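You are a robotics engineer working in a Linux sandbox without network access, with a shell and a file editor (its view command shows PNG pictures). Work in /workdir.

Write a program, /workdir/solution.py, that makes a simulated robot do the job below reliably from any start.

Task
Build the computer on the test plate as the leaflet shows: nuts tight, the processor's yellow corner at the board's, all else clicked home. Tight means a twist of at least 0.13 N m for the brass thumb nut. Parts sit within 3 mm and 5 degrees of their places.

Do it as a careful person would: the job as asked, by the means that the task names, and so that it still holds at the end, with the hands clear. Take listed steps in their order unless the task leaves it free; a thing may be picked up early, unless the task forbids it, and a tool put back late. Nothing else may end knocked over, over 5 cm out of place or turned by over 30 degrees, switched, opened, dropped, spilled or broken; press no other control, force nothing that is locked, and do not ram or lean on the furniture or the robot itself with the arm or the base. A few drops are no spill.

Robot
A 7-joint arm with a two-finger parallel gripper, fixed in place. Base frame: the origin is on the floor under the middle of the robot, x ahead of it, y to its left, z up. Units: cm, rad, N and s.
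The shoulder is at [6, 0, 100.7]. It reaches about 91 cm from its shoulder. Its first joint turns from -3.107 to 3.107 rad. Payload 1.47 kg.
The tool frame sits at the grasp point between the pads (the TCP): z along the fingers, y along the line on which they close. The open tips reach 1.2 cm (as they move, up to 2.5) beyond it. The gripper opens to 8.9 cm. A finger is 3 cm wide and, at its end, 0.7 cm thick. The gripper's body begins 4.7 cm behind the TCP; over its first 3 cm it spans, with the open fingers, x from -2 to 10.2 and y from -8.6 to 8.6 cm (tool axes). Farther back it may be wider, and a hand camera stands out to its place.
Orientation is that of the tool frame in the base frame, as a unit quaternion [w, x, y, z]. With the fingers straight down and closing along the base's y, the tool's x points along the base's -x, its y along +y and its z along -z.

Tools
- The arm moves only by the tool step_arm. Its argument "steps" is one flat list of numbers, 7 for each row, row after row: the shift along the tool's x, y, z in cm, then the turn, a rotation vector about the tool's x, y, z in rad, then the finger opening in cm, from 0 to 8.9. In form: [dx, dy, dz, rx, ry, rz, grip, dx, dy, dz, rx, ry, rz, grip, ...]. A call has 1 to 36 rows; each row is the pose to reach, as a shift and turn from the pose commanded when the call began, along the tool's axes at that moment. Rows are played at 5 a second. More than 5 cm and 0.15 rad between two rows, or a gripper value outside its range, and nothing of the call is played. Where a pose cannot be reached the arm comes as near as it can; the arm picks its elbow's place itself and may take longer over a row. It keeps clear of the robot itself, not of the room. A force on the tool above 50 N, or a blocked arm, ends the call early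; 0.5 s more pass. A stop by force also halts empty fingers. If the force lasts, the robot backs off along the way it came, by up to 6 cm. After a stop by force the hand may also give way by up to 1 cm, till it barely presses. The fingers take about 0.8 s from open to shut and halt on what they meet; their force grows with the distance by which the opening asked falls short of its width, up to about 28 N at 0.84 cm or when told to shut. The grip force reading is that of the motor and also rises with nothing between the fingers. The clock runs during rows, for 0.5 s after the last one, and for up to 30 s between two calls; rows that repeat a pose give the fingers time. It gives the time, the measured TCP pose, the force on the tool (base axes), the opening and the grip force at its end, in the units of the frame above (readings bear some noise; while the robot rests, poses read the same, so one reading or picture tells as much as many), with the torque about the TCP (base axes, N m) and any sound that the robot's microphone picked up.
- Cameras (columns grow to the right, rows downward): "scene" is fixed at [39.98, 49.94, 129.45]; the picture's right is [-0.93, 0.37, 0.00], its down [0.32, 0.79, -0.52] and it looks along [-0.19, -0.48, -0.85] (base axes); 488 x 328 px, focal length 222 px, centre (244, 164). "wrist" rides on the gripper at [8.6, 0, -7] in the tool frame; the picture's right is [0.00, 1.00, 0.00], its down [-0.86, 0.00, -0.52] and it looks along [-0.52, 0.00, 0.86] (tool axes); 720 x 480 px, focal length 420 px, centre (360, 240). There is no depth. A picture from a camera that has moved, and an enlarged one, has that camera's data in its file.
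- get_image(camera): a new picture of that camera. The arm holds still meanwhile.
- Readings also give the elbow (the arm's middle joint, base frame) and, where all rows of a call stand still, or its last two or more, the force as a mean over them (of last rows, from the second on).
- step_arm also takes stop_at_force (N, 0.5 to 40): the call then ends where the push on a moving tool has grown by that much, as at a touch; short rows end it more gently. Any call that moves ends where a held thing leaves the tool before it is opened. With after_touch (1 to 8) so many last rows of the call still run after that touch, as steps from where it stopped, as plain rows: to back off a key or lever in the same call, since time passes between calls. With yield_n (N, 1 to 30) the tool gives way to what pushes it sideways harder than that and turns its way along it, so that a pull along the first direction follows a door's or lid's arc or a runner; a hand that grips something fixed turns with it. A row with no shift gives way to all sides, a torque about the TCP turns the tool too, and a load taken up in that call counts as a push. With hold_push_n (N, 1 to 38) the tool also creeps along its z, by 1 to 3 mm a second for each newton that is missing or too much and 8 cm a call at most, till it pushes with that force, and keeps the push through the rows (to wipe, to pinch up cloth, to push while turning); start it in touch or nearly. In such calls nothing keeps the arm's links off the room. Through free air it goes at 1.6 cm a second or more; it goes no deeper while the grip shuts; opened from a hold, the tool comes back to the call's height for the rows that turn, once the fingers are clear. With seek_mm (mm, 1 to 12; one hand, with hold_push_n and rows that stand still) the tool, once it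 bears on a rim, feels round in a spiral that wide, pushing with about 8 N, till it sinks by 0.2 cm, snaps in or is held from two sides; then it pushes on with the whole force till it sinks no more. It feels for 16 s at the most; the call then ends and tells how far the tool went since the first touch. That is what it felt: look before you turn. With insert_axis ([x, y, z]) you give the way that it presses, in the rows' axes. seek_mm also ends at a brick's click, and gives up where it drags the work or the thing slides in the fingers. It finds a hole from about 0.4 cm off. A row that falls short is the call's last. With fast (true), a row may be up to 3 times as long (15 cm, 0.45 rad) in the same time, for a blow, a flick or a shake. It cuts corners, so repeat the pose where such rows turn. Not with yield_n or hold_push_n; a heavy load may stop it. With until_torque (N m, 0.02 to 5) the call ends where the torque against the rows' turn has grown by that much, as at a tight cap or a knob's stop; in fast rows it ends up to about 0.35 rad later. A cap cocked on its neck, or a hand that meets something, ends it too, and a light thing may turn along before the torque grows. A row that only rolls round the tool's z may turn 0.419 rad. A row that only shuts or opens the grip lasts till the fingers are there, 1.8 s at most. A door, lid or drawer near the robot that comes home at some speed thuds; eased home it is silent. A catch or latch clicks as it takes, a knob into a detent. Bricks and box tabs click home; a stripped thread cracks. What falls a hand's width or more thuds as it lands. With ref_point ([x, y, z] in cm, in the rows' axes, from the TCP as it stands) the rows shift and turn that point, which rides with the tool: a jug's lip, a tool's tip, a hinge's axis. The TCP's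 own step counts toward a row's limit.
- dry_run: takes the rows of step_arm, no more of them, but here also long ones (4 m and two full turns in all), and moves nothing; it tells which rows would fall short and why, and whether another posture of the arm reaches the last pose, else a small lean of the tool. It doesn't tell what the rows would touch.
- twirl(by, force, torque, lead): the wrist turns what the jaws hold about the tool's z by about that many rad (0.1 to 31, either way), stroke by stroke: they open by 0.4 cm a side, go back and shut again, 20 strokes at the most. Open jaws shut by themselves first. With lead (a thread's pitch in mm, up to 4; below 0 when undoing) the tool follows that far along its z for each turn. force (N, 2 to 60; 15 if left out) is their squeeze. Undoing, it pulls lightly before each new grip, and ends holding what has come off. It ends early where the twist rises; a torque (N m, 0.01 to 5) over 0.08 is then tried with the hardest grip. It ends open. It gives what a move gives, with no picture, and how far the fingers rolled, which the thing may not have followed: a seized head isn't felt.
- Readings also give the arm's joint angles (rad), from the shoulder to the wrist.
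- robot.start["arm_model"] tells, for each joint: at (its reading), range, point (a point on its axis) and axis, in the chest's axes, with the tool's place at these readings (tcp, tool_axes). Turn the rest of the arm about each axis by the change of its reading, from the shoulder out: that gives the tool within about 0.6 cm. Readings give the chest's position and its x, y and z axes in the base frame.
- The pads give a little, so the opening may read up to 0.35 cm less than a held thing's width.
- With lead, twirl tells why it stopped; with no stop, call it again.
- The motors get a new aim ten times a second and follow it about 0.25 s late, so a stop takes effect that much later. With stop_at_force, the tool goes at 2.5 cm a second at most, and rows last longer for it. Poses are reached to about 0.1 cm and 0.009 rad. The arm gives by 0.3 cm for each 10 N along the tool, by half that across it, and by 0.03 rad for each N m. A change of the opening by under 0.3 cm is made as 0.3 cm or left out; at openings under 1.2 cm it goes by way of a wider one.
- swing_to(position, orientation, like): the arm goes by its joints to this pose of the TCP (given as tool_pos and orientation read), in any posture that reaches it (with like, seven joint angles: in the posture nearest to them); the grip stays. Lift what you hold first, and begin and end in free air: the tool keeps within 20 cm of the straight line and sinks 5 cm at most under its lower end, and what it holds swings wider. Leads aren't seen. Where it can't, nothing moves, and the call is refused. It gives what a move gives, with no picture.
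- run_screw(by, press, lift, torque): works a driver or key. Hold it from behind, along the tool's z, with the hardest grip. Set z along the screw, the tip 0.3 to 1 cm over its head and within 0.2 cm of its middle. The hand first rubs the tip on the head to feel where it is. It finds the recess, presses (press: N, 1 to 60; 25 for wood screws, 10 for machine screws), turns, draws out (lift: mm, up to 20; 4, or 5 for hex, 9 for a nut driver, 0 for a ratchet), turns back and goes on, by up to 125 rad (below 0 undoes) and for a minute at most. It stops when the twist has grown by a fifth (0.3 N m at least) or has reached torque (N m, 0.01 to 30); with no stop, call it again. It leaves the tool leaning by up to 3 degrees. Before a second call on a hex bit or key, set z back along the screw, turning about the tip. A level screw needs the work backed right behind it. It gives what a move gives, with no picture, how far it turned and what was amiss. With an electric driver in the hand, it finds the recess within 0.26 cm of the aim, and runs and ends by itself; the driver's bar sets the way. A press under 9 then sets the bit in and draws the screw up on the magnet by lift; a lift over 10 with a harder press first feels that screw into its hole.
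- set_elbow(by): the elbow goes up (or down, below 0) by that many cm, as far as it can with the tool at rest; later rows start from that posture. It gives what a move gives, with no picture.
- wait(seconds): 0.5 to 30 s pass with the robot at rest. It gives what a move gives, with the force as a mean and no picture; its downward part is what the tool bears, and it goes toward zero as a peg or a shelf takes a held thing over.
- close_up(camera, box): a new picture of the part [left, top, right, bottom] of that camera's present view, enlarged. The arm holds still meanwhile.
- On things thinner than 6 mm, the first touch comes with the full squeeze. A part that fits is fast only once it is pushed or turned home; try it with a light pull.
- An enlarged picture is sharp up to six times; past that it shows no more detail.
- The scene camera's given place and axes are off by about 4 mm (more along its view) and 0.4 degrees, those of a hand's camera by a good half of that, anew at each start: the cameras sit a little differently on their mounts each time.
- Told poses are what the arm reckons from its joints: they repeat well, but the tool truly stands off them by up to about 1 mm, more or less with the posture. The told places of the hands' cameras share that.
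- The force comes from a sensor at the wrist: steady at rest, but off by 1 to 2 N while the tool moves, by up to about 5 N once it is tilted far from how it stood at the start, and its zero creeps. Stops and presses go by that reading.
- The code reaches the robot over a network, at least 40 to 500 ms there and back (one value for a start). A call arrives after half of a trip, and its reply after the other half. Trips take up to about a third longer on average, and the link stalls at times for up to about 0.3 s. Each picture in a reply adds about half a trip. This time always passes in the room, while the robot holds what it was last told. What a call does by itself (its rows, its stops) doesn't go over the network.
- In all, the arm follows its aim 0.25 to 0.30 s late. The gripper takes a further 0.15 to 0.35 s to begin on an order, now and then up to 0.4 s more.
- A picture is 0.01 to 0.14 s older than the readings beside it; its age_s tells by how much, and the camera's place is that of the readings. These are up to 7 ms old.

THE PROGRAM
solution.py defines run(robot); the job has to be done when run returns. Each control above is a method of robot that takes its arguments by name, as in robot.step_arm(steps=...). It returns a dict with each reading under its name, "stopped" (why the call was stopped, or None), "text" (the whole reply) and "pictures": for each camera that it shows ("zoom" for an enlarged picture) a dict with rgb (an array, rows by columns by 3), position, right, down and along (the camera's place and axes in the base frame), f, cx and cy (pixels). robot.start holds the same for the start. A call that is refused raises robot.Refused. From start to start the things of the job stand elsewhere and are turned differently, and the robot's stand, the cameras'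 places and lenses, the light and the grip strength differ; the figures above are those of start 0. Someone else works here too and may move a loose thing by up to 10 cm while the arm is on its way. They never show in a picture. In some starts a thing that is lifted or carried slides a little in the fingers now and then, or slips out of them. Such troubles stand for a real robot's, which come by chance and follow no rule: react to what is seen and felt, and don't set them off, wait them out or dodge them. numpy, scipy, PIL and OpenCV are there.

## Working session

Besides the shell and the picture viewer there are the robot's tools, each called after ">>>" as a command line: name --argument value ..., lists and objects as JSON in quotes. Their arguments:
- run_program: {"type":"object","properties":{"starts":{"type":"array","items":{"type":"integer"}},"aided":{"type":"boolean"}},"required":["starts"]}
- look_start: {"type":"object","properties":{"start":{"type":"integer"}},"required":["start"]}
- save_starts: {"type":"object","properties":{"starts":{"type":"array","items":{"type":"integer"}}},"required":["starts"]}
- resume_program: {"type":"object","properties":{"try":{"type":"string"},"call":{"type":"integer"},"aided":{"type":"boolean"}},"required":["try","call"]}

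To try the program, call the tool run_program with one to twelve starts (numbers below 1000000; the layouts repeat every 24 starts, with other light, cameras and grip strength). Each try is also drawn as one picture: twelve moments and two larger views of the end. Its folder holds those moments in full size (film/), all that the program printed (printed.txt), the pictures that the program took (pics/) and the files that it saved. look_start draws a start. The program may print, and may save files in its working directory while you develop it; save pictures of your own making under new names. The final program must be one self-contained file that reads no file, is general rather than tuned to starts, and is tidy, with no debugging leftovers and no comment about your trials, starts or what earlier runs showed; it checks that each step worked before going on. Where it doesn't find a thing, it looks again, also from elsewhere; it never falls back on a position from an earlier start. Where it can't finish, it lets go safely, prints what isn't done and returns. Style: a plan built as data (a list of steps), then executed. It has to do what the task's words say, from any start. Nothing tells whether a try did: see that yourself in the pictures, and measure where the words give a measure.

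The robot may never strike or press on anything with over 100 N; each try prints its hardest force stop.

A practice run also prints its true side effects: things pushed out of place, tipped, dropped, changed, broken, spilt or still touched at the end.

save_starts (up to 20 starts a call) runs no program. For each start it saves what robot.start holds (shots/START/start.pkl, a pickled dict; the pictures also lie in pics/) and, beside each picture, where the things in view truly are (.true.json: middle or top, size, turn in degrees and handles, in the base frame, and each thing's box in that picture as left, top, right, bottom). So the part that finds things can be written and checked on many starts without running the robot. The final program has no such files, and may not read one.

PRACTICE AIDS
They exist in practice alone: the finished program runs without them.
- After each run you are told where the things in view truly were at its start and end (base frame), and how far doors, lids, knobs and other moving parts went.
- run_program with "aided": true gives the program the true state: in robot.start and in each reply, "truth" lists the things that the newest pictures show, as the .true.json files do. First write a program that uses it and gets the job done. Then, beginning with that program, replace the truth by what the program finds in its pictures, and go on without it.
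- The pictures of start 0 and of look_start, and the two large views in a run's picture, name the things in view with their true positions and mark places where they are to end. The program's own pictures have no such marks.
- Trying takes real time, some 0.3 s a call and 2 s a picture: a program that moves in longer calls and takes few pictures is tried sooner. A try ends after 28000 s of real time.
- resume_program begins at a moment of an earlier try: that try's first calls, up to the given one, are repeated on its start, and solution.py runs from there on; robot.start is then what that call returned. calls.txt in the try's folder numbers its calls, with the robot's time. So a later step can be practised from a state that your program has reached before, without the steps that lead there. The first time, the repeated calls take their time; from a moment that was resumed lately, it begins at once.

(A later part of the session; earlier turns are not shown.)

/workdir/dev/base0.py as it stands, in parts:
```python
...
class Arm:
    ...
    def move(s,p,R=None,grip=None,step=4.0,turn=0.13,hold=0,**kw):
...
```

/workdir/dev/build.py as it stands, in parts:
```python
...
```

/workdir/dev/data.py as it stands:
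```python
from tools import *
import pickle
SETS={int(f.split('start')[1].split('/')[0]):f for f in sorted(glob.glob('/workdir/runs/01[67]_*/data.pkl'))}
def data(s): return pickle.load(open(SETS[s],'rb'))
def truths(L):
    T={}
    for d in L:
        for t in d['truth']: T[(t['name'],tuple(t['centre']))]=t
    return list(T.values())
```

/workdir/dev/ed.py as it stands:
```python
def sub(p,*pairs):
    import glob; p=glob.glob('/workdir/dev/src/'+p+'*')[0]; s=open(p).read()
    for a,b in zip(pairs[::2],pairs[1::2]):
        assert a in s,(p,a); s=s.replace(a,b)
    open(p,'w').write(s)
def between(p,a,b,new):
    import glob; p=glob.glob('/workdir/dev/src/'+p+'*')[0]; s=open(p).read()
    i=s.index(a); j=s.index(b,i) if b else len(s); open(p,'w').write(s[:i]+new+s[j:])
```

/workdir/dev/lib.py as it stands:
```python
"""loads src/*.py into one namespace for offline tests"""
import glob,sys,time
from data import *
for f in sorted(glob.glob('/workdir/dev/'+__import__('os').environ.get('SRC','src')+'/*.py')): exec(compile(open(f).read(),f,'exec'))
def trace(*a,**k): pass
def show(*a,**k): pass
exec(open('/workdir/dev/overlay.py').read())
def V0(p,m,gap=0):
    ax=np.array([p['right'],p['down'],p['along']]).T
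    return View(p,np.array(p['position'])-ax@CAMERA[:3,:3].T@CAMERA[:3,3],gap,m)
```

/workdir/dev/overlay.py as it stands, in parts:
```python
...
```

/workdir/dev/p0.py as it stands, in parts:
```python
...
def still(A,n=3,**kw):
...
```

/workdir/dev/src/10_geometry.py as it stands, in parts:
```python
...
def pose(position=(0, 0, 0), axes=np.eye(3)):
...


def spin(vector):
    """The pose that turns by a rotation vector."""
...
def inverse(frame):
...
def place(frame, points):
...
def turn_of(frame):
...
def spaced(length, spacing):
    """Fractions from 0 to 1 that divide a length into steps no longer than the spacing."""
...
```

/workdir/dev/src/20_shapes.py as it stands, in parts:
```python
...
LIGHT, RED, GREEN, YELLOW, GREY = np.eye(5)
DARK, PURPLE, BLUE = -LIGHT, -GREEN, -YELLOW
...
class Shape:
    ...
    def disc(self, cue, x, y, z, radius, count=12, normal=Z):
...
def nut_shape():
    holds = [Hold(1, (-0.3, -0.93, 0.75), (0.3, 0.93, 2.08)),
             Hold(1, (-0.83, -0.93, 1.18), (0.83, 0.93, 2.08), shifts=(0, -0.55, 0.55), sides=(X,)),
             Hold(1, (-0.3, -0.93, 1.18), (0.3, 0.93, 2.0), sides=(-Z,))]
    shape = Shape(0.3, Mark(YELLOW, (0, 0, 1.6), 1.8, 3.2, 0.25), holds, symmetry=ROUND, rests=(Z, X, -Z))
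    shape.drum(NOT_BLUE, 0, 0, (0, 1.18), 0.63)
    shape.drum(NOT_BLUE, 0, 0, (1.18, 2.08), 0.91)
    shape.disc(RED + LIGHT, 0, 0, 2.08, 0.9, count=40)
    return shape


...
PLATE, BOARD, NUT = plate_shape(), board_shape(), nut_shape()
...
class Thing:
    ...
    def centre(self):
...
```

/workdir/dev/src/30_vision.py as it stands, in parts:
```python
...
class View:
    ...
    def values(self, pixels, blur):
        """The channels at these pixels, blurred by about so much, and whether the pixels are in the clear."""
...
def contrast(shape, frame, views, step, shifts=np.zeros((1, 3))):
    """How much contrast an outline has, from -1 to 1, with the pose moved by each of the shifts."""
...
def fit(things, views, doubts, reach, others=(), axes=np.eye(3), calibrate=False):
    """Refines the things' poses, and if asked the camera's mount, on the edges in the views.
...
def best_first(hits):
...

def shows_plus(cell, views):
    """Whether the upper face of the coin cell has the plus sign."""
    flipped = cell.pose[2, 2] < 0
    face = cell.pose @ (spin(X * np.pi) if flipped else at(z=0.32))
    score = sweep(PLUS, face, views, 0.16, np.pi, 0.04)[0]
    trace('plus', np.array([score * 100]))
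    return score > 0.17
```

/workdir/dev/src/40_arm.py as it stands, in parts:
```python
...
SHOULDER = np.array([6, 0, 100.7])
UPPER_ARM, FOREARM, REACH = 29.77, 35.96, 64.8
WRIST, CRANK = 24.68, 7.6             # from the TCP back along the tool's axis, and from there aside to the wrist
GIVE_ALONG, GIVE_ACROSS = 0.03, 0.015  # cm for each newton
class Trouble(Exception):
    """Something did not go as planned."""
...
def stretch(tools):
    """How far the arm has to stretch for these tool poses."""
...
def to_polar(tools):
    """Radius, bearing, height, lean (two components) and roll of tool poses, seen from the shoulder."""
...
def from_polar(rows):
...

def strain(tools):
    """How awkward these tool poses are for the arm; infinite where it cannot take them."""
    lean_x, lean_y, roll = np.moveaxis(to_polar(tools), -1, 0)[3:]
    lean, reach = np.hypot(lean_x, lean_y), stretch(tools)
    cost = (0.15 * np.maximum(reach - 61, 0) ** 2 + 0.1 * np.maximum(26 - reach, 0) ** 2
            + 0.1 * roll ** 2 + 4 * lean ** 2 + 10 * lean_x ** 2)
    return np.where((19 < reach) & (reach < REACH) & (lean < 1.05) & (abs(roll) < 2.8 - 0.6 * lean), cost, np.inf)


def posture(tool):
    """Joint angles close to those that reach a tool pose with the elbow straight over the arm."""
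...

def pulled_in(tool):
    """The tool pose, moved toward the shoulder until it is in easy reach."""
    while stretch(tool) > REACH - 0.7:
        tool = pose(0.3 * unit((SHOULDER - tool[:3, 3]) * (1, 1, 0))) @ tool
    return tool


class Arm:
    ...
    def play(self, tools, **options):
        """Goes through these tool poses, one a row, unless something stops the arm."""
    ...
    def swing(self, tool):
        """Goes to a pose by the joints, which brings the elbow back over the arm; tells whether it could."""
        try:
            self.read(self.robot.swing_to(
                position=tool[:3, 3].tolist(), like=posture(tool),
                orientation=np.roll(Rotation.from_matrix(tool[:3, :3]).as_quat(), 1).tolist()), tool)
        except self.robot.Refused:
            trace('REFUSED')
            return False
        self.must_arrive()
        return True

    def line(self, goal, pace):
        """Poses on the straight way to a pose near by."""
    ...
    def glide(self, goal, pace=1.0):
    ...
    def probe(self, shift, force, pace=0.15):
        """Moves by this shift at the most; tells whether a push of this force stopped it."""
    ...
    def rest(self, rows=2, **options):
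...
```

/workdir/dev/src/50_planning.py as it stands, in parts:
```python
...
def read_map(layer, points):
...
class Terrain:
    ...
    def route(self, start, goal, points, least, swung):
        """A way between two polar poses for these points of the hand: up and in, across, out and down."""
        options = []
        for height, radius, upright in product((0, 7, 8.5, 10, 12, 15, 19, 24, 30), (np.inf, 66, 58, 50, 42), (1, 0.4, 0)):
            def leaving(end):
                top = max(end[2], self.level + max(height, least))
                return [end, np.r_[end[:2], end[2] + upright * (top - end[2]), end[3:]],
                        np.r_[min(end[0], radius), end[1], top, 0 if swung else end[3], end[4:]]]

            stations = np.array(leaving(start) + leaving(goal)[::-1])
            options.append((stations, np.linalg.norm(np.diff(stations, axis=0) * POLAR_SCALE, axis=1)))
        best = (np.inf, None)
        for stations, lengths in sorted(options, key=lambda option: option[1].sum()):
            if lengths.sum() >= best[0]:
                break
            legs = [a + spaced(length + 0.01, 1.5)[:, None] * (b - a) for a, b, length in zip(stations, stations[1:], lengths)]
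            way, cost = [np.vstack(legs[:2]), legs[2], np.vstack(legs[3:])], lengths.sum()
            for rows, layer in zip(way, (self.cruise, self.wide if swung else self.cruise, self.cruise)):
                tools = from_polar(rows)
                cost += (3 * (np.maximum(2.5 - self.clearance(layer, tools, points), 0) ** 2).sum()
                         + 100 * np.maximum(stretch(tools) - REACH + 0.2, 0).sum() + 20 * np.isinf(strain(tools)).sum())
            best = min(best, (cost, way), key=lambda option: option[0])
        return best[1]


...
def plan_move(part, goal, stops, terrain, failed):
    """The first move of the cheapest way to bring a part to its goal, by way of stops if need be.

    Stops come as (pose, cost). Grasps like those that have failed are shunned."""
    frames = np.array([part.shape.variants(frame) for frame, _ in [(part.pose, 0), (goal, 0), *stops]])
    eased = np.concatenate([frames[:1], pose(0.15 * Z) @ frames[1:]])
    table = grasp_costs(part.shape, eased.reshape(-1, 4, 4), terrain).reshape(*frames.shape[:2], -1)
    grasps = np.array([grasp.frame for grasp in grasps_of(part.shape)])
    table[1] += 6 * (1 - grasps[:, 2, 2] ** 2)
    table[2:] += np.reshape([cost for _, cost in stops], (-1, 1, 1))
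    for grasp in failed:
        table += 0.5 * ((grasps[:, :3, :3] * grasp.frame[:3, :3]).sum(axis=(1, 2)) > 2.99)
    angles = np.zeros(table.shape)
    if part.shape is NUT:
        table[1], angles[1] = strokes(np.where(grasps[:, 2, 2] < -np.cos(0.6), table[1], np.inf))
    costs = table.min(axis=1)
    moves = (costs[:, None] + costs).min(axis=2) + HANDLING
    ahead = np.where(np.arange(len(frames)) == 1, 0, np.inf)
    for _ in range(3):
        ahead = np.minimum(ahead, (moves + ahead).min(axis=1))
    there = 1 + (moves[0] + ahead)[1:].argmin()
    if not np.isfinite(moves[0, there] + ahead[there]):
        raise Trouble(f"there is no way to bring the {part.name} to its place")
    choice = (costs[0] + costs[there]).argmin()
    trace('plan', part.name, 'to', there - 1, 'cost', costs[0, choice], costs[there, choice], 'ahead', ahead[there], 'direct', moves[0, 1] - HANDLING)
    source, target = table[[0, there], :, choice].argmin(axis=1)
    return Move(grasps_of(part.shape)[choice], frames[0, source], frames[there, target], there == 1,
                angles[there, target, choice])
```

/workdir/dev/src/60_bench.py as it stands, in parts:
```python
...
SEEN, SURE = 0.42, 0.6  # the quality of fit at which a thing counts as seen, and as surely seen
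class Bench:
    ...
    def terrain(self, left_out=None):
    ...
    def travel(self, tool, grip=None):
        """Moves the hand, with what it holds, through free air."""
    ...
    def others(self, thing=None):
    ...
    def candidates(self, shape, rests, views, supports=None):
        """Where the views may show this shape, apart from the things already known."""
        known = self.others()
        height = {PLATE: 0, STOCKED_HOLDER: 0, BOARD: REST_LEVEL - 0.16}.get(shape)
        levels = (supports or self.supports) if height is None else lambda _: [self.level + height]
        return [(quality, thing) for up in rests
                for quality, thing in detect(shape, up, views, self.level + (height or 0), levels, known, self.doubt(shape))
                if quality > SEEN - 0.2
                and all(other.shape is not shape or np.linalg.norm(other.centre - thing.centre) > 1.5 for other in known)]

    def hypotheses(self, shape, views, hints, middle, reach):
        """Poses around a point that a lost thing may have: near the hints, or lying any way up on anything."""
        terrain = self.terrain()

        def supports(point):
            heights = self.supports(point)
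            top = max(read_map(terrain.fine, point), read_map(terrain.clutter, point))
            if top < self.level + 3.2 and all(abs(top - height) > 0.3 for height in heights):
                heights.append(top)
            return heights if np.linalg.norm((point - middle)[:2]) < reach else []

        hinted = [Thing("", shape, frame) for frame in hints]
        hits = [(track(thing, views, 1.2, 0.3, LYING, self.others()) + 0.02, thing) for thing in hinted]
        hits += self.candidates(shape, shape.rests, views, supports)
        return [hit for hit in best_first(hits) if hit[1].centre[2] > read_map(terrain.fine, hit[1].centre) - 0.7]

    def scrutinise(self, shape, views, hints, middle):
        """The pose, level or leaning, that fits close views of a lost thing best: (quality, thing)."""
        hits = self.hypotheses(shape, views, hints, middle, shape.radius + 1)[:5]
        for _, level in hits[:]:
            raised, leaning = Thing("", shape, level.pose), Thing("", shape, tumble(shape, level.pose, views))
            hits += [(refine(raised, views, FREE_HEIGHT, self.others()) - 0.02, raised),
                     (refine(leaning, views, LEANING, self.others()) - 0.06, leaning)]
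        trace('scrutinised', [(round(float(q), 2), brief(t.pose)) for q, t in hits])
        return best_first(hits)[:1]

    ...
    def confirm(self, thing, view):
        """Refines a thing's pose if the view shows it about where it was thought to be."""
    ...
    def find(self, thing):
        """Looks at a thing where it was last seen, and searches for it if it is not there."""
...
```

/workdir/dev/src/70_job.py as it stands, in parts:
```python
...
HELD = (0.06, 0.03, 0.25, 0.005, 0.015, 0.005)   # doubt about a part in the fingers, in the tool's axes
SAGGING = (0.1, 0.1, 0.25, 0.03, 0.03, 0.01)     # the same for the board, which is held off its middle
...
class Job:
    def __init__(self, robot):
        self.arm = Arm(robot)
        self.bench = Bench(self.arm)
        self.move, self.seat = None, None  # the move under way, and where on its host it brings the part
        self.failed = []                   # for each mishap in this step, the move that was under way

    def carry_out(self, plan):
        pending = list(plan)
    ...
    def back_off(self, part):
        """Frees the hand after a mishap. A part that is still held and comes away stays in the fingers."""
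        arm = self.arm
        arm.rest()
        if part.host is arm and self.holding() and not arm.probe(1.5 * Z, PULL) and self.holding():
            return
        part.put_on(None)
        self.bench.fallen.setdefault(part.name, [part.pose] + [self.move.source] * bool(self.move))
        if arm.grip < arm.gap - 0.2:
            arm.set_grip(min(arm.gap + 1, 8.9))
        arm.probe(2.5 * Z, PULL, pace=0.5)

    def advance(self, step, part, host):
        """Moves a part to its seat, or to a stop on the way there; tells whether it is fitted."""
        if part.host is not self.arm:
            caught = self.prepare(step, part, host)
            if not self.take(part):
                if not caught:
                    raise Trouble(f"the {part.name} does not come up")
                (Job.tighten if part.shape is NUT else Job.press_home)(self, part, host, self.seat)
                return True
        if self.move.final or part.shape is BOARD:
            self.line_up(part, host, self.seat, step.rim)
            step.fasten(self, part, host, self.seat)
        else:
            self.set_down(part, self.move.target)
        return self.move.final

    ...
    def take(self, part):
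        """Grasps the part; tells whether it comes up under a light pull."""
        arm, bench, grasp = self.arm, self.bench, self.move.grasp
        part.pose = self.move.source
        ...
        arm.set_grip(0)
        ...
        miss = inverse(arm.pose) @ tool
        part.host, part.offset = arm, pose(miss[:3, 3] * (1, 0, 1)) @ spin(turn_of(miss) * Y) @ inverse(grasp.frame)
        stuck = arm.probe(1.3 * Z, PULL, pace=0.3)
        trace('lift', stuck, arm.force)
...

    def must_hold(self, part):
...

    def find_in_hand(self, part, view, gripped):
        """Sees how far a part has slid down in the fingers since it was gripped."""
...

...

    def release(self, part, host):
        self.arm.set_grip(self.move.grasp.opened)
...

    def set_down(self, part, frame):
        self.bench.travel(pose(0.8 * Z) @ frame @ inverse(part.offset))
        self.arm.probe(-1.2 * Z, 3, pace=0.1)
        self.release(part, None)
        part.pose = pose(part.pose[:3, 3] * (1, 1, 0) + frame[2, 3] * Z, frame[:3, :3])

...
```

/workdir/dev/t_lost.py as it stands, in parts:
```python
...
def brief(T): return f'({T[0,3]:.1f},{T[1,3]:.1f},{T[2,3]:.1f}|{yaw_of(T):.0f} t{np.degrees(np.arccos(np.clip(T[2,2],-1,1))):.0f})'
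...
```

```bash
cd /workdir/dev; cat > e10.py <<'EOF'
from ed import *
sub('20','''    shape.disc(RED + LIGHT, 0, 0, 2.08, 0.9, count=40)
''','''    shape.disc(RED + YELLOW + LIGHT / 2, 0, 0, 2.08, 0.9, count=24)
    shape.disc(DARK, 0, 0, 0, 0.19, count=24, normal=-Z)
''')
between('40','def strain','def pulled_in','''def posture(tools):
    """Joint angles close to those that reach tool poses with the elbow straight over the arm."""
    _, turn, _, _, lean_y, roll = np.moveaxis(to_polar(tools), -1, 0)
    x, y, z = np.moveaxis(tools[..., :3, 3] - WRIST * tools[..., :3, 2] - SHOULDER, -1, 0)
    out, up = np.hypot(x, y) - CRANK * np.cos(lean_y), z + CRANK * np.sin(lean_y)
    bend = np.arccos(np.clip((out ** 2 + up ** 2 - UPPER_ARM ** 2 - FOREARM ** 2) / (2 * UPPER_ARM * FOREARM), -1, 1))
    shoulder = np.arctan2(out, up) - np.arctan2(FOREARM * np.sin(bend), UPPER_ARM + FOREARM * np.cos(bend)) - 0.18
    elbow, heading = bend + 0.39, np.arctan2(y, x)
    return np.stack([heading, shoulder, 0 * x, elbow, 0 * x, np.pi - shoulder - elbow + lean_y, heading - turn - roll], axis=-1)


def swing_path(ends, shares):
    """The polar poses that the tool goes through when the joints turn evenly between two of them."""
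    first, last = posture(from_polar(ends))
    turn, shoulder, _, elbow, _, wrist, _ = (first + shares[:, None] * (last - first)).T
    upper, lower, lean = shoulder + 0.18, shoulder + elbow - 0.21, shoulder + elbow + wrist - np.pi
    radius = UPPER_ARM * np.sin(upper) + FOREARM * np.sin(lower) + CRANK * np.cos(lean) - WRIST * np.sin(lean)
    rise = UPPER_ARM * np.cos(upper) + FOREARM * np.cos(lower) - CRANK * np.sin(lean) - WRIST * np.cos(lean)
    return np.c_[radius, turn, SHOULDER[2] + rise, 0 * turn, lean, np.interp(shares, (0, 1), ends[:, 5])]


def strain(tools):
    """How awkward these tool poses are for the arm; infinite where it cannot take them.

    With both the shoulder and the wrist straight it loses a freedom and does not hold still."""
    lean_x, lean_y, roll = np.moveaxis(to_polar(tools), -1, 0)[3:]
    lean, reach = np.hypot(lean_x, lean_y), stretch(tools)
    bent = np.linalg.norm(posture(tools)[..., [1, 5]], axis=-1)
    cost = (0.15 * np.maximum(reach - 61, 0) ** 2 + 0.1 * np.maximum(26 - reach, 0) ** 2
            + 0.1 * roll ** 2 + 4 * lean ** 2 + 10 * lean_x ** 2 + 20 * np.maximum(0.3 - bent, 0))
    return np.where((19 < reach) & (reach < REACH) & (lean < 1.05) & (abs(roll) < 2.8 - 0.6 * lean) & (bent > 0.16),
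                    cost, np.inf)


''')
sub('40','like=posture(tool),','like=posture(tool).tolist(),')
sub('50','''            way, cost = [np.vstack(legs[:2]), legs[2], np.vstack(legs[3:])], lengths.sum()
''','''            across = swing_path(stations[2:4], spaced(lengths[2] + 0.01, 1.5)) if swung else legs[2]
            way, cost = [np.vstack(legs[:2]), across, np.vstack(legs[3:])], lengths.sum()
''','table[1] += 6 * (1','table[1] += 14 * (1')
sub('60','''        hits += self.candidates(shape, shape.rests, views, supports)
        return [hit for hit in best_first(hits) if hit[1].centre[2] > read_map(terrain.fine, hit[1].centre) - 0.7]
''','''        return self.possible(hits + self.candidates(shape, shape.rests, views, supports))

    def possible(self, hits):
        """The hits, best first, that are neither sunk into something nor things already known."""
        heights, known = self.terrain().fine, self.others()
        return [(quality, thing) for quality, thing in best_first(hits)
                if place(thing.pose, thing.shape.outline)[:, 2].min() > self.level - 0.35
                and thing.centre[2] > read_map(heights, thing.centre) - 1 and is_new(thing, known)]
''','''                if quality > SEEN - 0.2
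                and all(other.shape is not shape or np.linalg.norm(other.centre - thing.centre) > 1.5 for other in known)]
''','''                if quality > SEEN - 0.2 and is_new(thing, known)]
''','''        trace('scrutinised', [(round(float(q), 2), brief(t.pose)) for q, t in hits])
        return best_first(hits)[:1]''','''        trace('scrutinised', [(round(float(q), 2), brief(t.pose)) for q, t in self.possible(hits)[:3]])
        return self.possible(hits)[:1]''')
sub('30','''def shows_plus''','''def is_new(thing, known):
    return all(other.shape is not thing.shape or np.linalg.norm(other.centre - thing.centre) > 1.5 for other in known)


def shows_plus''')
sub('70','[part.pose] + [self.move.source] * bool(self.move))','[part.pose, self.move.source] if self.move else [part.pose])',
'''        self.move, self.seat = None, None  # the move under way, and where on its host it brings the part
        self.failed = []                   # for each mishap in this step, the move that was under way
''','''        self.move, self.seat = None, None  # the move under way, and where on its host it brings the part
        self.gripped = None                # the part's pose in the tool's frame when the fingers shut
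        self.failed = []                   # for each mishap in this step, the move that was under way
''','''        if part.host is not self.arm:
            caught''','''        if part.host is self.arm and sum(move is self.move for move in self.failed) > 2:
            self.set_down(part, self.move.source)
        if part.host is not self.arm:
            caught''','''        part.host, part.offset = arm, pose(miss[:3, 3] * (1, 0, 1)) @ spin(turn_of(miss) * Y) @ inverse(grasp.frame)
''','''        self.gripped = pose(miss[:3, 3] * (1, 0, 1)) @ spin(turn_of(miss) * Y) @ inverse(grasp.frame)
        part.host, part.offset = arm, self.gripped
''')
between('70','    def find_in_hand','    def release','''    def find_in_hand(self, part, views):
        """Sees how far a part has slid in the fingers. Unlike what is behind it, it is the same in all views."""
        for view in views:
            view.told = views[-1].told
        trials = []
        for slide in np.arange(-0.3, min(self.move.grasp.depth, 1.3), 0.3):
            part.offset = pose(slide * Z) @ self.gripped
            share = fit([part], views, [SAGGING if part.shape is BOARD else HELD], 0.3, axes=self.arm.pose[:3, :3])[0]
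            least = min(contrast(part.shape, part.pose, [view], 0.08)[0] for view in views)
            trials.append((share + least - 0.15 * abs(slide), part.offset))
        part.offset = max(trials, key=lambda trial: trial[0])[1]
        trace('held', part.name, max(t[0] for t in trials), place(part.offset, part.shape.mark.centre) - place(self.gripped, part.shape.mark.centre), turn_of(part.offset @ inverse(self.gripped)) * 1000, self.arm.gap, np.array([t[0] for t in trials]))
        show('hover', view, [part], list(self.bench.things.values()))

    def line_up(self, part, host, seat, rim):
        """Brings the held part just over its seat, going by pictures that show both."""
        arm, bench = self.arm, self.bench

        def hovering(height):
            return pose((rim + height) * Z) @ host.pose @ seat @ inverse(part.offset)

        bench.travel(pulled_in(hovering(2)))
        views = [bench.view()]
        if part.shape is not BOARD and not bench.confirm(host, views[0]):
            bench.find(host)
            bench.travel(pulled_in(hovering(2)))
            views = [bench.view()]
        self.find_in_hand(part, views)
        arm.glide(hovering(0.9))
        views.append(bench.view())
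        self.find_in_hand(part, views)
        if part.shape is not BOARD:
            bench.confirm(host, views[1])
        arm.play(arm.line(hovering(0.3), 0.5), stop_at_force=4)

    def height(self, part, host, seat):
        return (inverse(host.pose @ seat) @ part.pose)[2, 3]

    def lower(self, part, host, seat, force=3):
        """Lowers the held part till it touches; gives how far above its seat that is."""
        slid = max(0, (part.offset - self.gripped)[2, 3])
        touched = self.arm.probe(-(self.height(part, host, seat) + slid + 0.4 + force * GIVE_ALONG) * Z, force, pace=0.1)
        self.arm.rest()
        trace('lowered', touched, (inverse(host.pose @ seat) @ part.pose)[:3, 3], self.arm.force)
        self.must_hold(part)
        if not touched:
            raise Trouble(f"the {part.name} touched nothing")
        return self.height(part, host, seat)

''')
sub('70','''        self.bench.travel(pose(0.8 * Z) @ frame @ inverse(part.offset))
        self.arm.probe(-1.2 * Z, 3, pace=0.1)
''','''        self.bench.travel(pulled_in(pose(2 * Z) @ frame @ inverse(self.gripped)))
        self.arm.glide(pose(2 * Z) @ frame @ inverse(self.gripped))
        self.arm.probe(-2.4 * Z, 3, pace=0.12)
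        self.must_hold(part)
''')
EOF
python3 e10.py; cat > t_sw.py <<'EOF'
from lib import *
e=np.array([[49.5,-.12,84.16,0,.51,-.41],[50,.47,84.14,0,-.99,-.34]]); print(swing_path(e,np.linspace(0,1,5)).round(2)); print(posture(from_polar(e)).round(2))
print(posture(from_polar(np.array([[56.6,.48,96,0,-.9,0]]))).round(2))
EOF
python3 t_sw.py; cat x4.py | head -50
```

```text
[[49.5  -0.12 84.16 -0.    0.51 -0.41]
 [54.    0.03 77.49  0.    0.13 -0.39]
 [56.16  0.18 75.41  0.   -0.24 -0.38]
 [55.02  0.32 77.83  0.   -0.61 -0.36]
 [50.    0.47 84.14  0.   -0.99 -0.34]]
[[-0.12  0.61  0.    1.52  0.    1.52  0.41]
 [ 0.47  0.37  0.    2.71  0.   -0.93  0.34]]
[[ 0.48  0.03  0.    2.5   0.   -0.29  0.  ]]
import json
def oblique(b,point,distance,roll,tilt):
    frame=hand(bearing(point)+roll,tilt)
    tool=pose(point-place(frame@CAMERA,distance*unit(Z-0.15*Y)))@frame
    if not np.isfinite(strain(tool)): return False
    b.travel(tool,grip=0); b.view(); return True
def main(robot):
    job=Job(robot); b=job.bench; arm=job.arm
    b.explore(); job.attempt(PLAN[0]); job.done.append(PLAN[0].part); keep(job)
    rec=[]
    for name,count in [('graphics card',10),('first memory module',7),('second memory module',7),('dongle',7),('coin cell',6),('processor',5)]:
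        step=[s for s in PLAN if s.part==name][0]
        part=b.find(name); goal=b.things[step.host].pose@step.seat; before=part.pose
        try:
            job.move=plan_move(part,goal,job.stops(part,goal),b.terrain(part),[])
            job.take(part); low=pose(-1.3*Z)@arm.aim; gripped=part.offset
            for k in range(count):
                a=to_polar(arm.aim); t=to_polar(pulled_in(pose(8*Z)@arm.aim)); arm.follow(np.array([a,t]),2)
                arm.rest(8); trace('LIFT',name,k,arm.gap)
                job.find_in_hand(part,b.view(),gripped)
                slid=(part.offset-gripped)[2,3]
                arm.follow(np.array([t,to_polar(pose((1.3+max(slid,0))*Z)@low)]),2)
                arm.probe(-(1.35+max(slid,0))*Z,3,pace=.3)
                arm.set_grip(job.move.grasp.opened); arm.glide(low); part.offset=gripped
                if k==count-1: break
                arm.set_grip(0)
                if arm.probe(1.3*Z,12,pace=.3): raise Trouble('early')
            part.put_on(None); part.pose=before; arm.glide(pose(2.5*Z)@arm.aim)
        except Trouble as t:
            trace('TROUBLE',name,t,arm.pose[2,3]-(before@job.move.grasp.frame)[2,3]); part.put_on(None); part.pose=before
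            arm.probe(3*Z,8,pace=.5); pics=[]
            for roll,d,tilt in ((-1.2,27,.3),(1.2,27,.3),(0,25,.8),(0,25,.55)):
                if oblique(b,part.centre,d,roll,tilt): pics.append(dict(n=PX.n,tcp=arm.pose[:3,3].tolist(),gap=arm.gap,truth=PX.seen))
            trace('DROPPED',name,before,truth_of(part)); keep(job)
            rec.append(dict(name=name,pics=pics)); json.dump(rec,open('drops.json','w'))
    keep(job)
```

```bash
cd /workdir/dev; python3 build.py dev; cp -r src src_ctx7a; free -m | head -2
```

```text
1822 lines
               total        used        free      shared  buff/cache   available
Mem:            3984         358        3514          13         341        3625
```

>>> run_program --starts '[0,1,3,10,12,18]' --aided true

```text
start 0: the program ran to its end; ended at 1748 s after 864 calls; force stops 0; side effects: none; picture: runs/030_start0/film.png
truly, at the start (base frame, cm): test plate middle [64.4, 27.6, 75.5], turned -91.0 degrees; motherboard middle [62.5, 56.0, 78.1], turned -108.0 degrees; processor middle [60.8, -4.6, 76.0], turned -94.0 degrees; brass thumb nut middle [46.4, 25.4, 75.0], turned -112.0 degrees; brass thumb nut middle [48.7, 36.8, 75.0], turned 104.0 degrees; brass thumb nut middle [45.7, 15.8, 75.0], turned 26.0 degrees; brass thumb nut middle [50.3, 11.6, 75.0], turned -136.0 degrees; coin cell middle [66.8, -5.0, 76.0], turned -94.0 degrees; heat sink middle [47.2, 4.8, 75.5], turned -1.0 degrees; processor fan middle [48.3, -11.8, 74.7], turned 123.0 degrees; red memory module middle [60.8, 6.4, 76.4], turned -94.0 degrees; red memory module middle [64.8, 6.1, 76.4], turned -94.0 degrees; yellow power module middle [65.1, -10.7, 74.9], turned -94.0 degrees; purple licence dongle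 middle [72.5, -5.4, 76.9], turned -94.0 degrees; blue graphics card middle [72.8, 5.6, 77.7], turned 176.0 degrees
truly, at the end (base frame, cm): test plate middle [64.2, 27.5, 75.5], turned -90.0 degrees; motherboard middle [64.2, 27.5, 77.6], turned -90.0 degrees; brass thumb nut middle [72.7, 37.0, 77.2], turned -122.0 degrees; brass thumb nut middle [72.8, 18.0, 77.2], turned -159.0 degrees; brass thumb nut middle [55.8, 17.9, 77.2], turned 157.0 degrees; brass thumb nut middle [55.7, 36.9, 77.2], turned -7.0 degrees; coin cell middle [62.9, 21.5, 76.8], turned -76.0 degrees; heat sink middle [66.2, 27.0, 78.5], turned 90.0 degrees; processor fan middle [66.2, 27.0, 80.4], turned 180.0 degrees; red memory module middle [57.4, 27.5, 78.0], turned -90.0 degrees; red memory module middle [59.9, 27.5, 78.0], turned -90.0 degrees; yellow power module middle [65.8, 18.3, 78.2], turned -89.0 degrees; purple licence dongle middle [69.1, 21.3, 78.7], turned -90.0 degrees; blue graphics card middle [65.4, 34.3, 79.3], turned -90.0 degrees; leaflet middle [91.5, 32.9, 87.3], turned -99.0 degrees; board rest middle [62.5, 56.0, 75.2], turned -108.0 degrees
end 1747.8

start 1: the program ran to its end; ended at 1470 s after 768 calls; force stops 0; side effects: none; picture: runs/030_start1/film.png
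truly, at the start (base frame, cm): test plate middle [68.6, 28.5, 75.5], turned -173.0 degrees; motherboard middle [65.1, 54.8, 78.1], turned -102.0 degrees; processor middle [66.5, -4.0, 76.0], turned -90.0 degrees; brass thumb nut middle [49.7, 36.7, 75.0], turned 106.0 degrees; brass thumb nut middle [52.1, 26.0, 75.0], turned -48.0 degrees; brass thumb nut middle [50.8, 21.2, 75.0], turned -175.0 degrees; brass thumb nut middle [52.1, 16.1, 75.0], turned 38.0 degrees; coin cell middle [72.5, -3.9, 76.0], turned -90.0 degrees; heat sink middle [56.5, 6.7, 75.5], turned 38.0 degrees; processor fan middle [56.4, -11.1, 74.7], turned -60.0 degrees; red memory module middle [65.7, 7.0, 76.4], turned -90.0 degrees; red memory module middle [69.7, 7.0, 76.4], turned -90.0 degrees; yellow power module middle [72.3, -10.0, 74.9], turned -63.0 degrees; blue graphics card middle [77.7, 7.1, 77.7], turned -180.0 degrees
truly, at the end (base frame, cm): test plate middle [67.7, 27.8, 75.5], turned -178.0 degrees; motherboard middle [67.6, 27.9, 77.6], turned -178.0 degrees; processor middle [66.5, -4.0, 76.0], turned -90.0 degrees; brass thumb nut middle [77.5, 19.7, 77.2], turned 175.0 degrees; coin cell middle [72.5, -3.9, 76.0], turned -90.0 degrees; heat sink middle [56.5, 6.7, 75.5], turned 38.0 degrees; processor fan middle [56.4, -11.1, 74.7], turned -60.0 degrees; red memory module middle [65.7, 7.0, 76.4], turned -90.0 degrees; red memory module middle [69.7, 7.0, 76.4], turned -90.0 degrees; yellow power module middle [72.3, -10.0, 74.9], turned -63.0 degrees; purple licence dongle middle [78.2, -3.9, 76.9], turned -90.0 degrees; blue graphics card middle [77.7, 7.1, 77.7], turned -180.0 degrees; parts holder middle [72.0, 3.9, 75.3], turned -90.0 degrees; leaflet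 middle [100.8, 29.5, 87.3], turned -94.0 degrees; board rest middle [65.1, 54.8, 75.2], turned -102.0 degrees; encoder middle [78.9, -19.7, 75.2], turned -85.0 degrees
truly, parts that move: spares box right front ear turns from 90 (shut) to 0 (open) degrees: -0 at the start, -0 to -0 on the way, -0 at the end; spares box inner wall turns from 90 (shut) to 0 (open) degrees: 0 at the start, 0 to 0 on the way, 0 at the end; spares box wall top turns from 90 (shut) to 0 (open) degrees: -0 at the start, -0 to -0 on the way, -0 at the end
Stopped: the second nut could not be fitted. Not done: second nut, third nut, fourth nut, processor, coin cell, heat sink, fan, second memory module, first memory module, dongle, power module, graphics card
end 1470.1

start 3: the program ran to its end; ended at 1828 s after 1017 calls; force stops 0; side effects: none; picture: runs/030_start3/film.png
truly, at the start (base frame, cm): test plate middle [61.0, 36.5, 75.5], turned 173.0 degrees; motherboard middle [60.2, 65.5, 78.1], turned -77.0 degrees; processor middle [57.5, 3.5, 76.0], turned -89.0 degrees; brass thumb nut middle [43.9, 46.9, 75.0], turned 140.0 degrees; brass thumb nut middle [41.1, 39.6, 75.0], turned -16.0 degrees; brass thumb nut middle [38.8, 33.3, 75.0], turned 163.0 degrees; brass thumb nut middle [44.1, 24.3, 75.0], turned -126.0 degrees; heat sink middle [42.1, 11.8, 75.5], turned 167.0 degrees; processor fan middle [42.7, 3.1, 74.7], turned 125.0 degrees; red memory module middle [56.6, 14.5, 76.4], turned -89.0 degrees; red memory module middle [60.6, 14.5, 76.4], turned -89.0 degrees; yellow power module middle [37.7, 21.0, 74.6], turned 56.0 degrees; blue graphics card middle [68.6, 14.7, 77.7], turned -179.0 degrees
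truly, at the end (base frame, cm): test plate middle [60.7, 36.3, 75.5], turned 173.0 degrees; motherboard middle [60.7, 36.3, 77.6], turned 173.0 degrees; brass thumb nut middle [69.1, 26.7, 77.2], turned -123.0 degrees; brass thumb nut middle [52.3, 45.9, 77.2], turned 143.0 degrees; brass thumb nut middle [50.2, 29.1, 77.2], turned -118.0 degrees; brass thumb nut middle [71.2, 43.6, 77.2], turned -65.0 degrees; coin cell middle [54.9, 38.4, 76.8], turned -121.0 degrees; heat sink middle [60.0, 34.4, 78.5], turned 173.0 degrees; processor fan middle [60.0, 34.4, 80.4], turned 83.0 degrees; red memory module middle [61.5, 43.1, 78.0], turned 173.0 degrees; red memory module middle [61.2, 40.6, 78.0], turned 173.0 degrees; yellow power module middle [51.4, 36.0, 78.2], turned -7.0 degrees; purple licence dongle middle [53.9, 32.3, 78.7], turned 175.0 degrees; blue graphics card middle [67.3, 34.3, 79.3], turned 173.0 degrees; leaflet middle [89.6, 32.1, 87.3], turned -89.0 degrees; parts holder middle [62.8, 11.4, 75.3], turned -89.0 degrees
truly, parts that move: spares box right front ear turns from 90 (shut) to 0 (open) degrees: -0 at the start, -0 to -0 on the way, -0 at the end; spares box right side turns from 90 (shut) to 0 (open) degrees: 0 at the start, 0 to 0 on the way, 0 at the end; spares box inner wall turns from 90 (shut) to 0 (open) degrees: 0 at the start, 0 to 0 on the way, 0 at the end; spares box wall top turns from 90 (shut) to 0 (open) degrees: -0 at the start, -0 to -0 on the way, -0 at the end
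end 1828.0

start 10: the program ran to its end; ended at 1231 s after 678 calls; force stops 0; side effects: none; picture: runs/030_start10/film.png
truly, at the start (base frame, cm): test plate middle [51.3, 30.0, 75.5], turned -89.0 degrees; motherboard middle [56.0, 57.6, 78.1], turned -94.0 degrees; processor middle [53.8, -3.9, 76.0], turned -95.0 degrees; brass thumb nut middle [36.3, 35.9, 75.0], turned -144.0 degrees; brass thumb nut middle [33.5, 32.0, 75.0], turned -98.0 degrees; brass thumb nut middle [35.5, 20.1, 75.0], turned -39.0 degrees; brass thumb nut middle [46.9, 11.2, 75.0], turned 87.0 degrees; coin cell middle [59.7, -4.4, 76.0], turned -95.0 degrees; heat sink middle [36.5, 8.9, 75.5], turned 70.0 degrees; processor fan middle [35.6, -7.7, 74.7], turned -21.0 degrees; red memory module middle [54.0, 7.2, 76.4], turned -95.0 degrees; red memory module middle [58.0, 6.8, 76.4], turned -95.0 degrees; yellow power module middle [45.2, -1.4, 74.6], turned 29.0 degrees; purple licence dongle middle [65.4, -4.9, 76.9], turned -95.0 degrees; blue graphics card middle [66.0, 6.1, 77.7], turned 175.0 degrees; relay middle [37.1, -19.9, 75.1], turned -87.0 degrees
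truly, at the end (base frame, cm): test plate middle [51.2, 29.9, 75.5], turned -89.0 degrees; motherboard middle [51.2, 29.9, 77.6], turned -89.0 degrees; brass thumb nut middle [59.5, 39.5, 77.2], turned -41.0 degrees; brass thumb nut middle [59.9, 20.5, 77.2], turned 3.0 degrees; brass thumb nut middle [42.5, 39.2, 77.2], turned 88.0 degrees; brass thumb nut middle [42.9, 20.2, 77.2], turned -118.0 degrees; coin cell middle [50.0, 23.9, 76.8], turned -74.0 degrees; heat sink middle [53.2, 29.4, 78.5], turned 91.0 degrees; processor fan middle [53.2, 29.4, 80.4], turned 1.0 degrees; red memory module middle [44.4, 29.8, 78.0], turned -89.0 degrees; red memory module middle [46.9, 29.8, 78.0], turned -89.0 degrees; yellow power module middle [52.8, 20.6, 78.3], turned -89.0 degrees; purple licence dongle middle [56.1, 23.8, 78.7], turned -89.0 degrees; blue graphics card middle [52.2, 36.7, 79.3], turned -89.0 degrees; board rest middle [56.0, 57.6, 75.2], turned -94.0 degrees; leaflet middle [84.7, 34.6, 87.3], turned -97.0 degrees
end 1231.3

start 12: the program ran to its end; ended at 778 s after 359 calls; force stops 0; side effects: none; picture: runs/030_start12/film.png
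truly, at the start (base frame, cm): test plate middle [58.8, 25.8, 75.5], turned -88.0 degrees; motherboard middle [54.5, 51.9, 78.1], turned -91.0 degrees; processor middle [57.1, -8.1, 76.0], turned -86.0 degrees; brass thumb nut middle [43.1, 14.8, 75.0], turned 93.0 degrees; coin cell middle [63.1, -7.7, 76.0], turned -86.0 degrees; heat sink middle [45.4, 7.3, 75.5], turned -173.0 degrees; processor fan middle [45.4, -2.7, 74.7], turned 46.0 degrees; red memory module middle [55.6, 2.8, 76.4], turned -86.0 degrees; red memory module middle [59.6, 3.1, 76.4], turned -86.0 degrees; yellow power module middle [36.3, 21.8, 74.6], turned 5.0 degrees; purple licence dongle middle [68.7, -7.3, 76.9], turned -86.0 degrees; blue graphics card middle [67.5, 3.7, 77.7], turned -176.0 degrees; relay middle [42.1, -19.9, 75.1], turned -87.0 degrees; fuse pack middle [48.8, -19.7, 74.9], turned -94.0 degrees; sensor pack middle [55.5, -19.7, 75.1], turned -88.0 degrees; spares box inner wall middle [54.6, -28.3, 74.1], turned to 0.0 degrees (shut 90.0, open 0.0)
truly, at the end (base frame, cm): test plate middle [58.8, 25.7, 75.5], turned -88.0 degrees; motherboard middle [58.8, 25.7, 77.6], turned -88.0 degrees; processor middle [57.1, -8.1, 76.0], turned -86.0 degrees; brass thumb nut middle [50.6, 16.0, 77.2], turned -179.0 degrees; brass thumb nut middle [46.3, 11.7, 75.0], turned -1.0 degrees; coin cell middle [63.1, -7.7, 76.0], turned -86.0 degrees; heat sink middle [45.4, 7.3, 75.5], turned -173.0 degrees; processor fan middle [45.4, -2.7, 74.7], turned 46.0 degrees; red memory module middle [55.6, 2.8, 76.4], turned -86.0 degrees; red memory module middle [59.6, 3.1, 76.4], turned -86.0 degrees; yellow power module middle [36.3, 21.8, 74.6], turned 5.0 degrees; purple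 licence dongle middle [68.7, -7.3, 76.9], turned -86.0 degrees; blue graphics card middle [67.5, 3.7, 77.7], turned -176.0 degrees; parts holder middle [62.0, 0.0, 75.3], turned -86.0 degrees; fuse pack middle [48.8, -19.7, 74.9], turned -94.0 degrees; relay middle [42.1, -19.9, 75.1], turned -87.0 degrees
truly, parts that move: spares box inner wall turns from 90 (shut) to 0 (open) degrees: 0 at the start, 0 to 0 on the way, 0 at the end; spares box right front ear turns from 90 (shut) to 0 (open) degrees: -0 at the start, -0 to -0 on the way, -0 at the end
Stopped: there is no way to bring the fourth nut to its place. Not done: fourth nut, processor, coin cell, heat sink, fan, second memory module, first memory module, dongle, power module, graphics card
end 778.1

start 18: the program ran to its end; ended at 1875 s after 921 calls; force stops 0; side effects: none; picture: runs/030_start18/film.png
truly, at the start (base frame, cm): test plate middle [67.4, 34.3, 75.5], turned -87.0 degrees; motherboard middle [66.7, 61.2, 78.1], turned -103.0 degrees; processor middle [66.6, -4.2, 76.0], turned -84.0 degrees; brass thumb nut middle [51.4, 40.5, 75.0], turned -121.0 degrees; brass thumb nut middle [47.3, 36.6, 75.0], turned -79.0 degrees; brass thumb nut middle [53.1, 31.7, 75.0], turned 175.0 degrees; brass thumb nut middle [49.2, 23.8, 75.0], turned 144.0 degrees; coin cell middle [72.6, -3.6, 76.0], turned -84.0 degrees; heat sink middle [56.1, 13.4, 75.5], turned -97.0 degrees; processor fan middle [48.7, 8.1, 74.7], turned 89.0 degrees; red memory module middle [64.8, 6.7, 76.4], turned -84.0 degrees; red memory module middle [68.8, 7.1, 76.4], turned -84.0 degrees; yellow power module middle [56.7, 4.0, 74.6], turned -107.0 degrees; purple licence dongle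 middle [78.2, -3.1, 76.9], turned -84.0 degrees; blue graphics card middle [76.7, 7.8, 77.7], turned -174.0 degrees; parts holder middle [71.3, 4.1, 75.3], turned -84.0 degrees
truly, at the end (base frame, cm): test plate middle [67.2, 34.2, 75.5], turned -87.0 degrees; motherboard middle [67.3, 34.3, 77.6], turned -87.0 degrees; brass thumb nut middle [76.2, 25.1, 77.2], turned -117.0 degrees; brass thumb nut middle [59.2, 24.4, 77.2], turned 23.0 degrees; brass thumb nut middle [75.3, 44.1, 77.2], turned 161.0 degrees; brass thumb nut middle [58.3, 43.3, 77.2], turned -93.0 degrees; coin cell middle [66.2, 28.2, 76.8], turned -71.0 degrees; heat sink middle [69.3, 33.9, 78.5], turned -87.0 degrees; processor fan middle [69.3, 33.9, 80.4], turned 93.0 degrees; red memory module middle [60.5, 34.0, 78.0], turned -87.0 degrees; red memory module middle [63.0, 34.1, 78.0], turned -87.0 degrees; yellow power module middle [69.2, 25.2, 78.2], turned -87.0 degrees; purple licence dongle middle [72.4, 28.3, 78.7], turned -87.0 degrees; blue graphics card middle [68.2, 41.1, 79.3], turned -87.0 degrees; board rest middle [66.6, 61.2, 75.2], turned -103.0 degrees; leaflet middle [98.7, 36.3, 87.3], turned -92.0 degrees
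truly, parts that move: spares box right front ear turns from 90 (shut) to 0 (open) degrees: -0 at the start, -0 to -0 on the way, -0 at the end
end 1874.5
```

```bash
cd /workdir/runs; cat > /workdir/dev/tr.sh <<'EOF'
for d in /workdir/runs/$1_*; do echo "== $(basename $d)"; grep -E "TROUBLE|GAVE|END|Error|FOUND|thud|crack|blocked" $d/log.txt | sed 's/   see //; s/the arm was stopped on its way/STOP/; s/; the commanded.*//; s/true-est=//' | cut -c1-125 ; done
EOF
sh /workdir/dev/tr.sh 030
```

```text
== 030_start0
[490 1091] TROUBLE processor the processor is not between the fingers as it should be
[519 1136] FOUND processor (60.57,-4.62,75.83|-93.6 t0.1)  [ 0.03  0.02 -0.05] yaw=-94.0 tilt=0
[863 1748] END cpu 155.969 pics 106 MB 379
== 030_start1
[388 876] TROUBLE second nut the second nut turns without getting tight
[427 934] FOUND second nut (78.53,21.03,76.43|-28.9 t1.2)  [-0.02 -0.05 -0.17] yaw=-130.0 tilt=0
[455 982] TROUBLE second nut the second nut is not in its place
[494 1040] FOUND second nut (78.34,20.87,76.43|-138.3 t0.1)  [ 0.07 -0.06 -0.27] yaw=177.0 tilt=0
[522 1085] TROUBLE second nut the second nut is not in its place
[552 1128] FOUND second nut (78.21,20.70,76.44|69.9 t0.1)  [-0.01 -0.09 -0.28] yaw=176.0 tilt=0
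[562 1148] TROUBLE second nut the second nut does not come up
[592 1190] FOUND second nut (78.23,20.72,76.44|-177.5 t0.1)  [-0.03 -0.12 -0.28] yaw=176.0 tilt=0
[602 1210] TROUBLE second nut the second nut does not come up
[632 1252] FOUND second nut (78.03,20.46,76.44|-170.7 t0.1)  [-0.03 -0.06 -0.28] yaw=176.0 tilt=0
[641 1272] TROUBLE second nut the second nut does not come up
[671 1315] FOUND second nut (77.81,20.18,76.45|12.5 t1.0)  [-0.02 -0.09 -0.29] yaw=176.0 tilt=0
[680 1334] TROUBLE second nut the second nut does not come up
[710 1377] FOUND second nut (77.76,20.13,76.44|26.1 t1.0)  [ 0.03 -0.05 -0.28] yaw=176.0 tilt=0
[720 1397] TROUBLE second nut the second nut does not come up
[750 1440] FOUND second nut (77.61,19.95,76.43|-164.1 t1.2)  [-0.02 -0.07 -0.27] yaw=175.0 tilt=0
[760 1460] TROUBLE second nut the second nut does not come up
[765 1467] GAVE UP the second nut could not be fitted
[767 1470] END cpu 179.639 pics 111 MB 374
== 030_start10
[295 584] TROUBLE fourth nut STOP: stopped in row 5: the held thing left the tool
[320 616] FOUND fourth nut (35.49,20.08,74.05|-139.5 t0.0)  [ 0.01  0.02 -0.09] yaw=-40.0 tilt=0
[677 1231] END cpu 137.050 pics 97 MB 372
== 030_start12
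[305 642] TROUBLE fourth nut STOP: stopped in row 4: the held thing left the tool
[330 677] FOUND fourth nut (46.19,11.73,76.02|14.7 t180.0)  [ 0.11 -0.03  0.02] yaw=-1.0 tilt=180
[330 677] TROUBLE fourth nut there is no way to bring the fourth nut to its place
[355 744] FOUND fourth nut (46.20,11.72,76.03|15.4 t180.0)  [ 0.1  -0.02  0.01] yaw=-1.0 tilt=180
[355 744] TROUBLE fourth nut there is no way to bring the fourth nut to its place
[356 744] GAVE UP there is no way to bring the fourth nut to its place
[358 778] END cpu 170.929 pics 57 MB 391
== 030_start18
[486 1078] TROUBLE fourth nut the fourth nut is not between the fingers as it should be
[511 1115] FOUND fourth nut (49.95,33.64,74.00|0.9 t0.0)  [-0.05  0.06 -0.04] yaw=150.0 tilt=0
[587 1279] TROUBLE processor the processor is not between the fingers as it should be
[610 1318] FOUND processor (68.59,-4.22,75.58|-84.5 t21.8)  [ 0.03  0.01 -0.08] yaw=-84.0 tilt=23
[919 1874] END cpu 146.076 pics 110 MB 388
== 030_start3
[231 459] TROUBLE third nut STOP: stopped in row 5: the held thing left the tool
[253 486] FOUND third nut (41.01,39.50,74.03|46.0 t0.0)  [-0.01  0.   -0.07] yaw=-26.0 tilt=0
[263 505] TROUBLE third nut STOP: the held thing left the tool
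[289 540] FOUND third nut (45.07,42.13,74.04|-0.1 t0.0)  [ 0.03 -0.03 -0.08] yaw=21.0 tilt=0
[564 1108] TROUBLE coin cell the coin cell is not between the fingers as it should be
[592 1140] FOUND coin cell (63.44,3.86,75.81|-164.1 t0.1)  [ 0.05 -0.06  0.03] yaw=-83.0 tilt=0
[671 1254] TROUBLE fan STOP: the held thing left the tool
[695 1283] FOUND fan (44.89,4.44,74.03|31.8 t0.0)  [ 0.01 -0.04 -0.08] yaw=122.0 tilt=0
[794 1445] TROUBLE dongle STOP: the held thing left the tool
[822 1488] FOUND dongle (72.41,9.03,74.48|102.9 t90.0)  [ 0.04 -0.   -0.08] yaw=103.0 tilt=90
[1016 1828] END cpu 199.700 pics 143 MB 387
```

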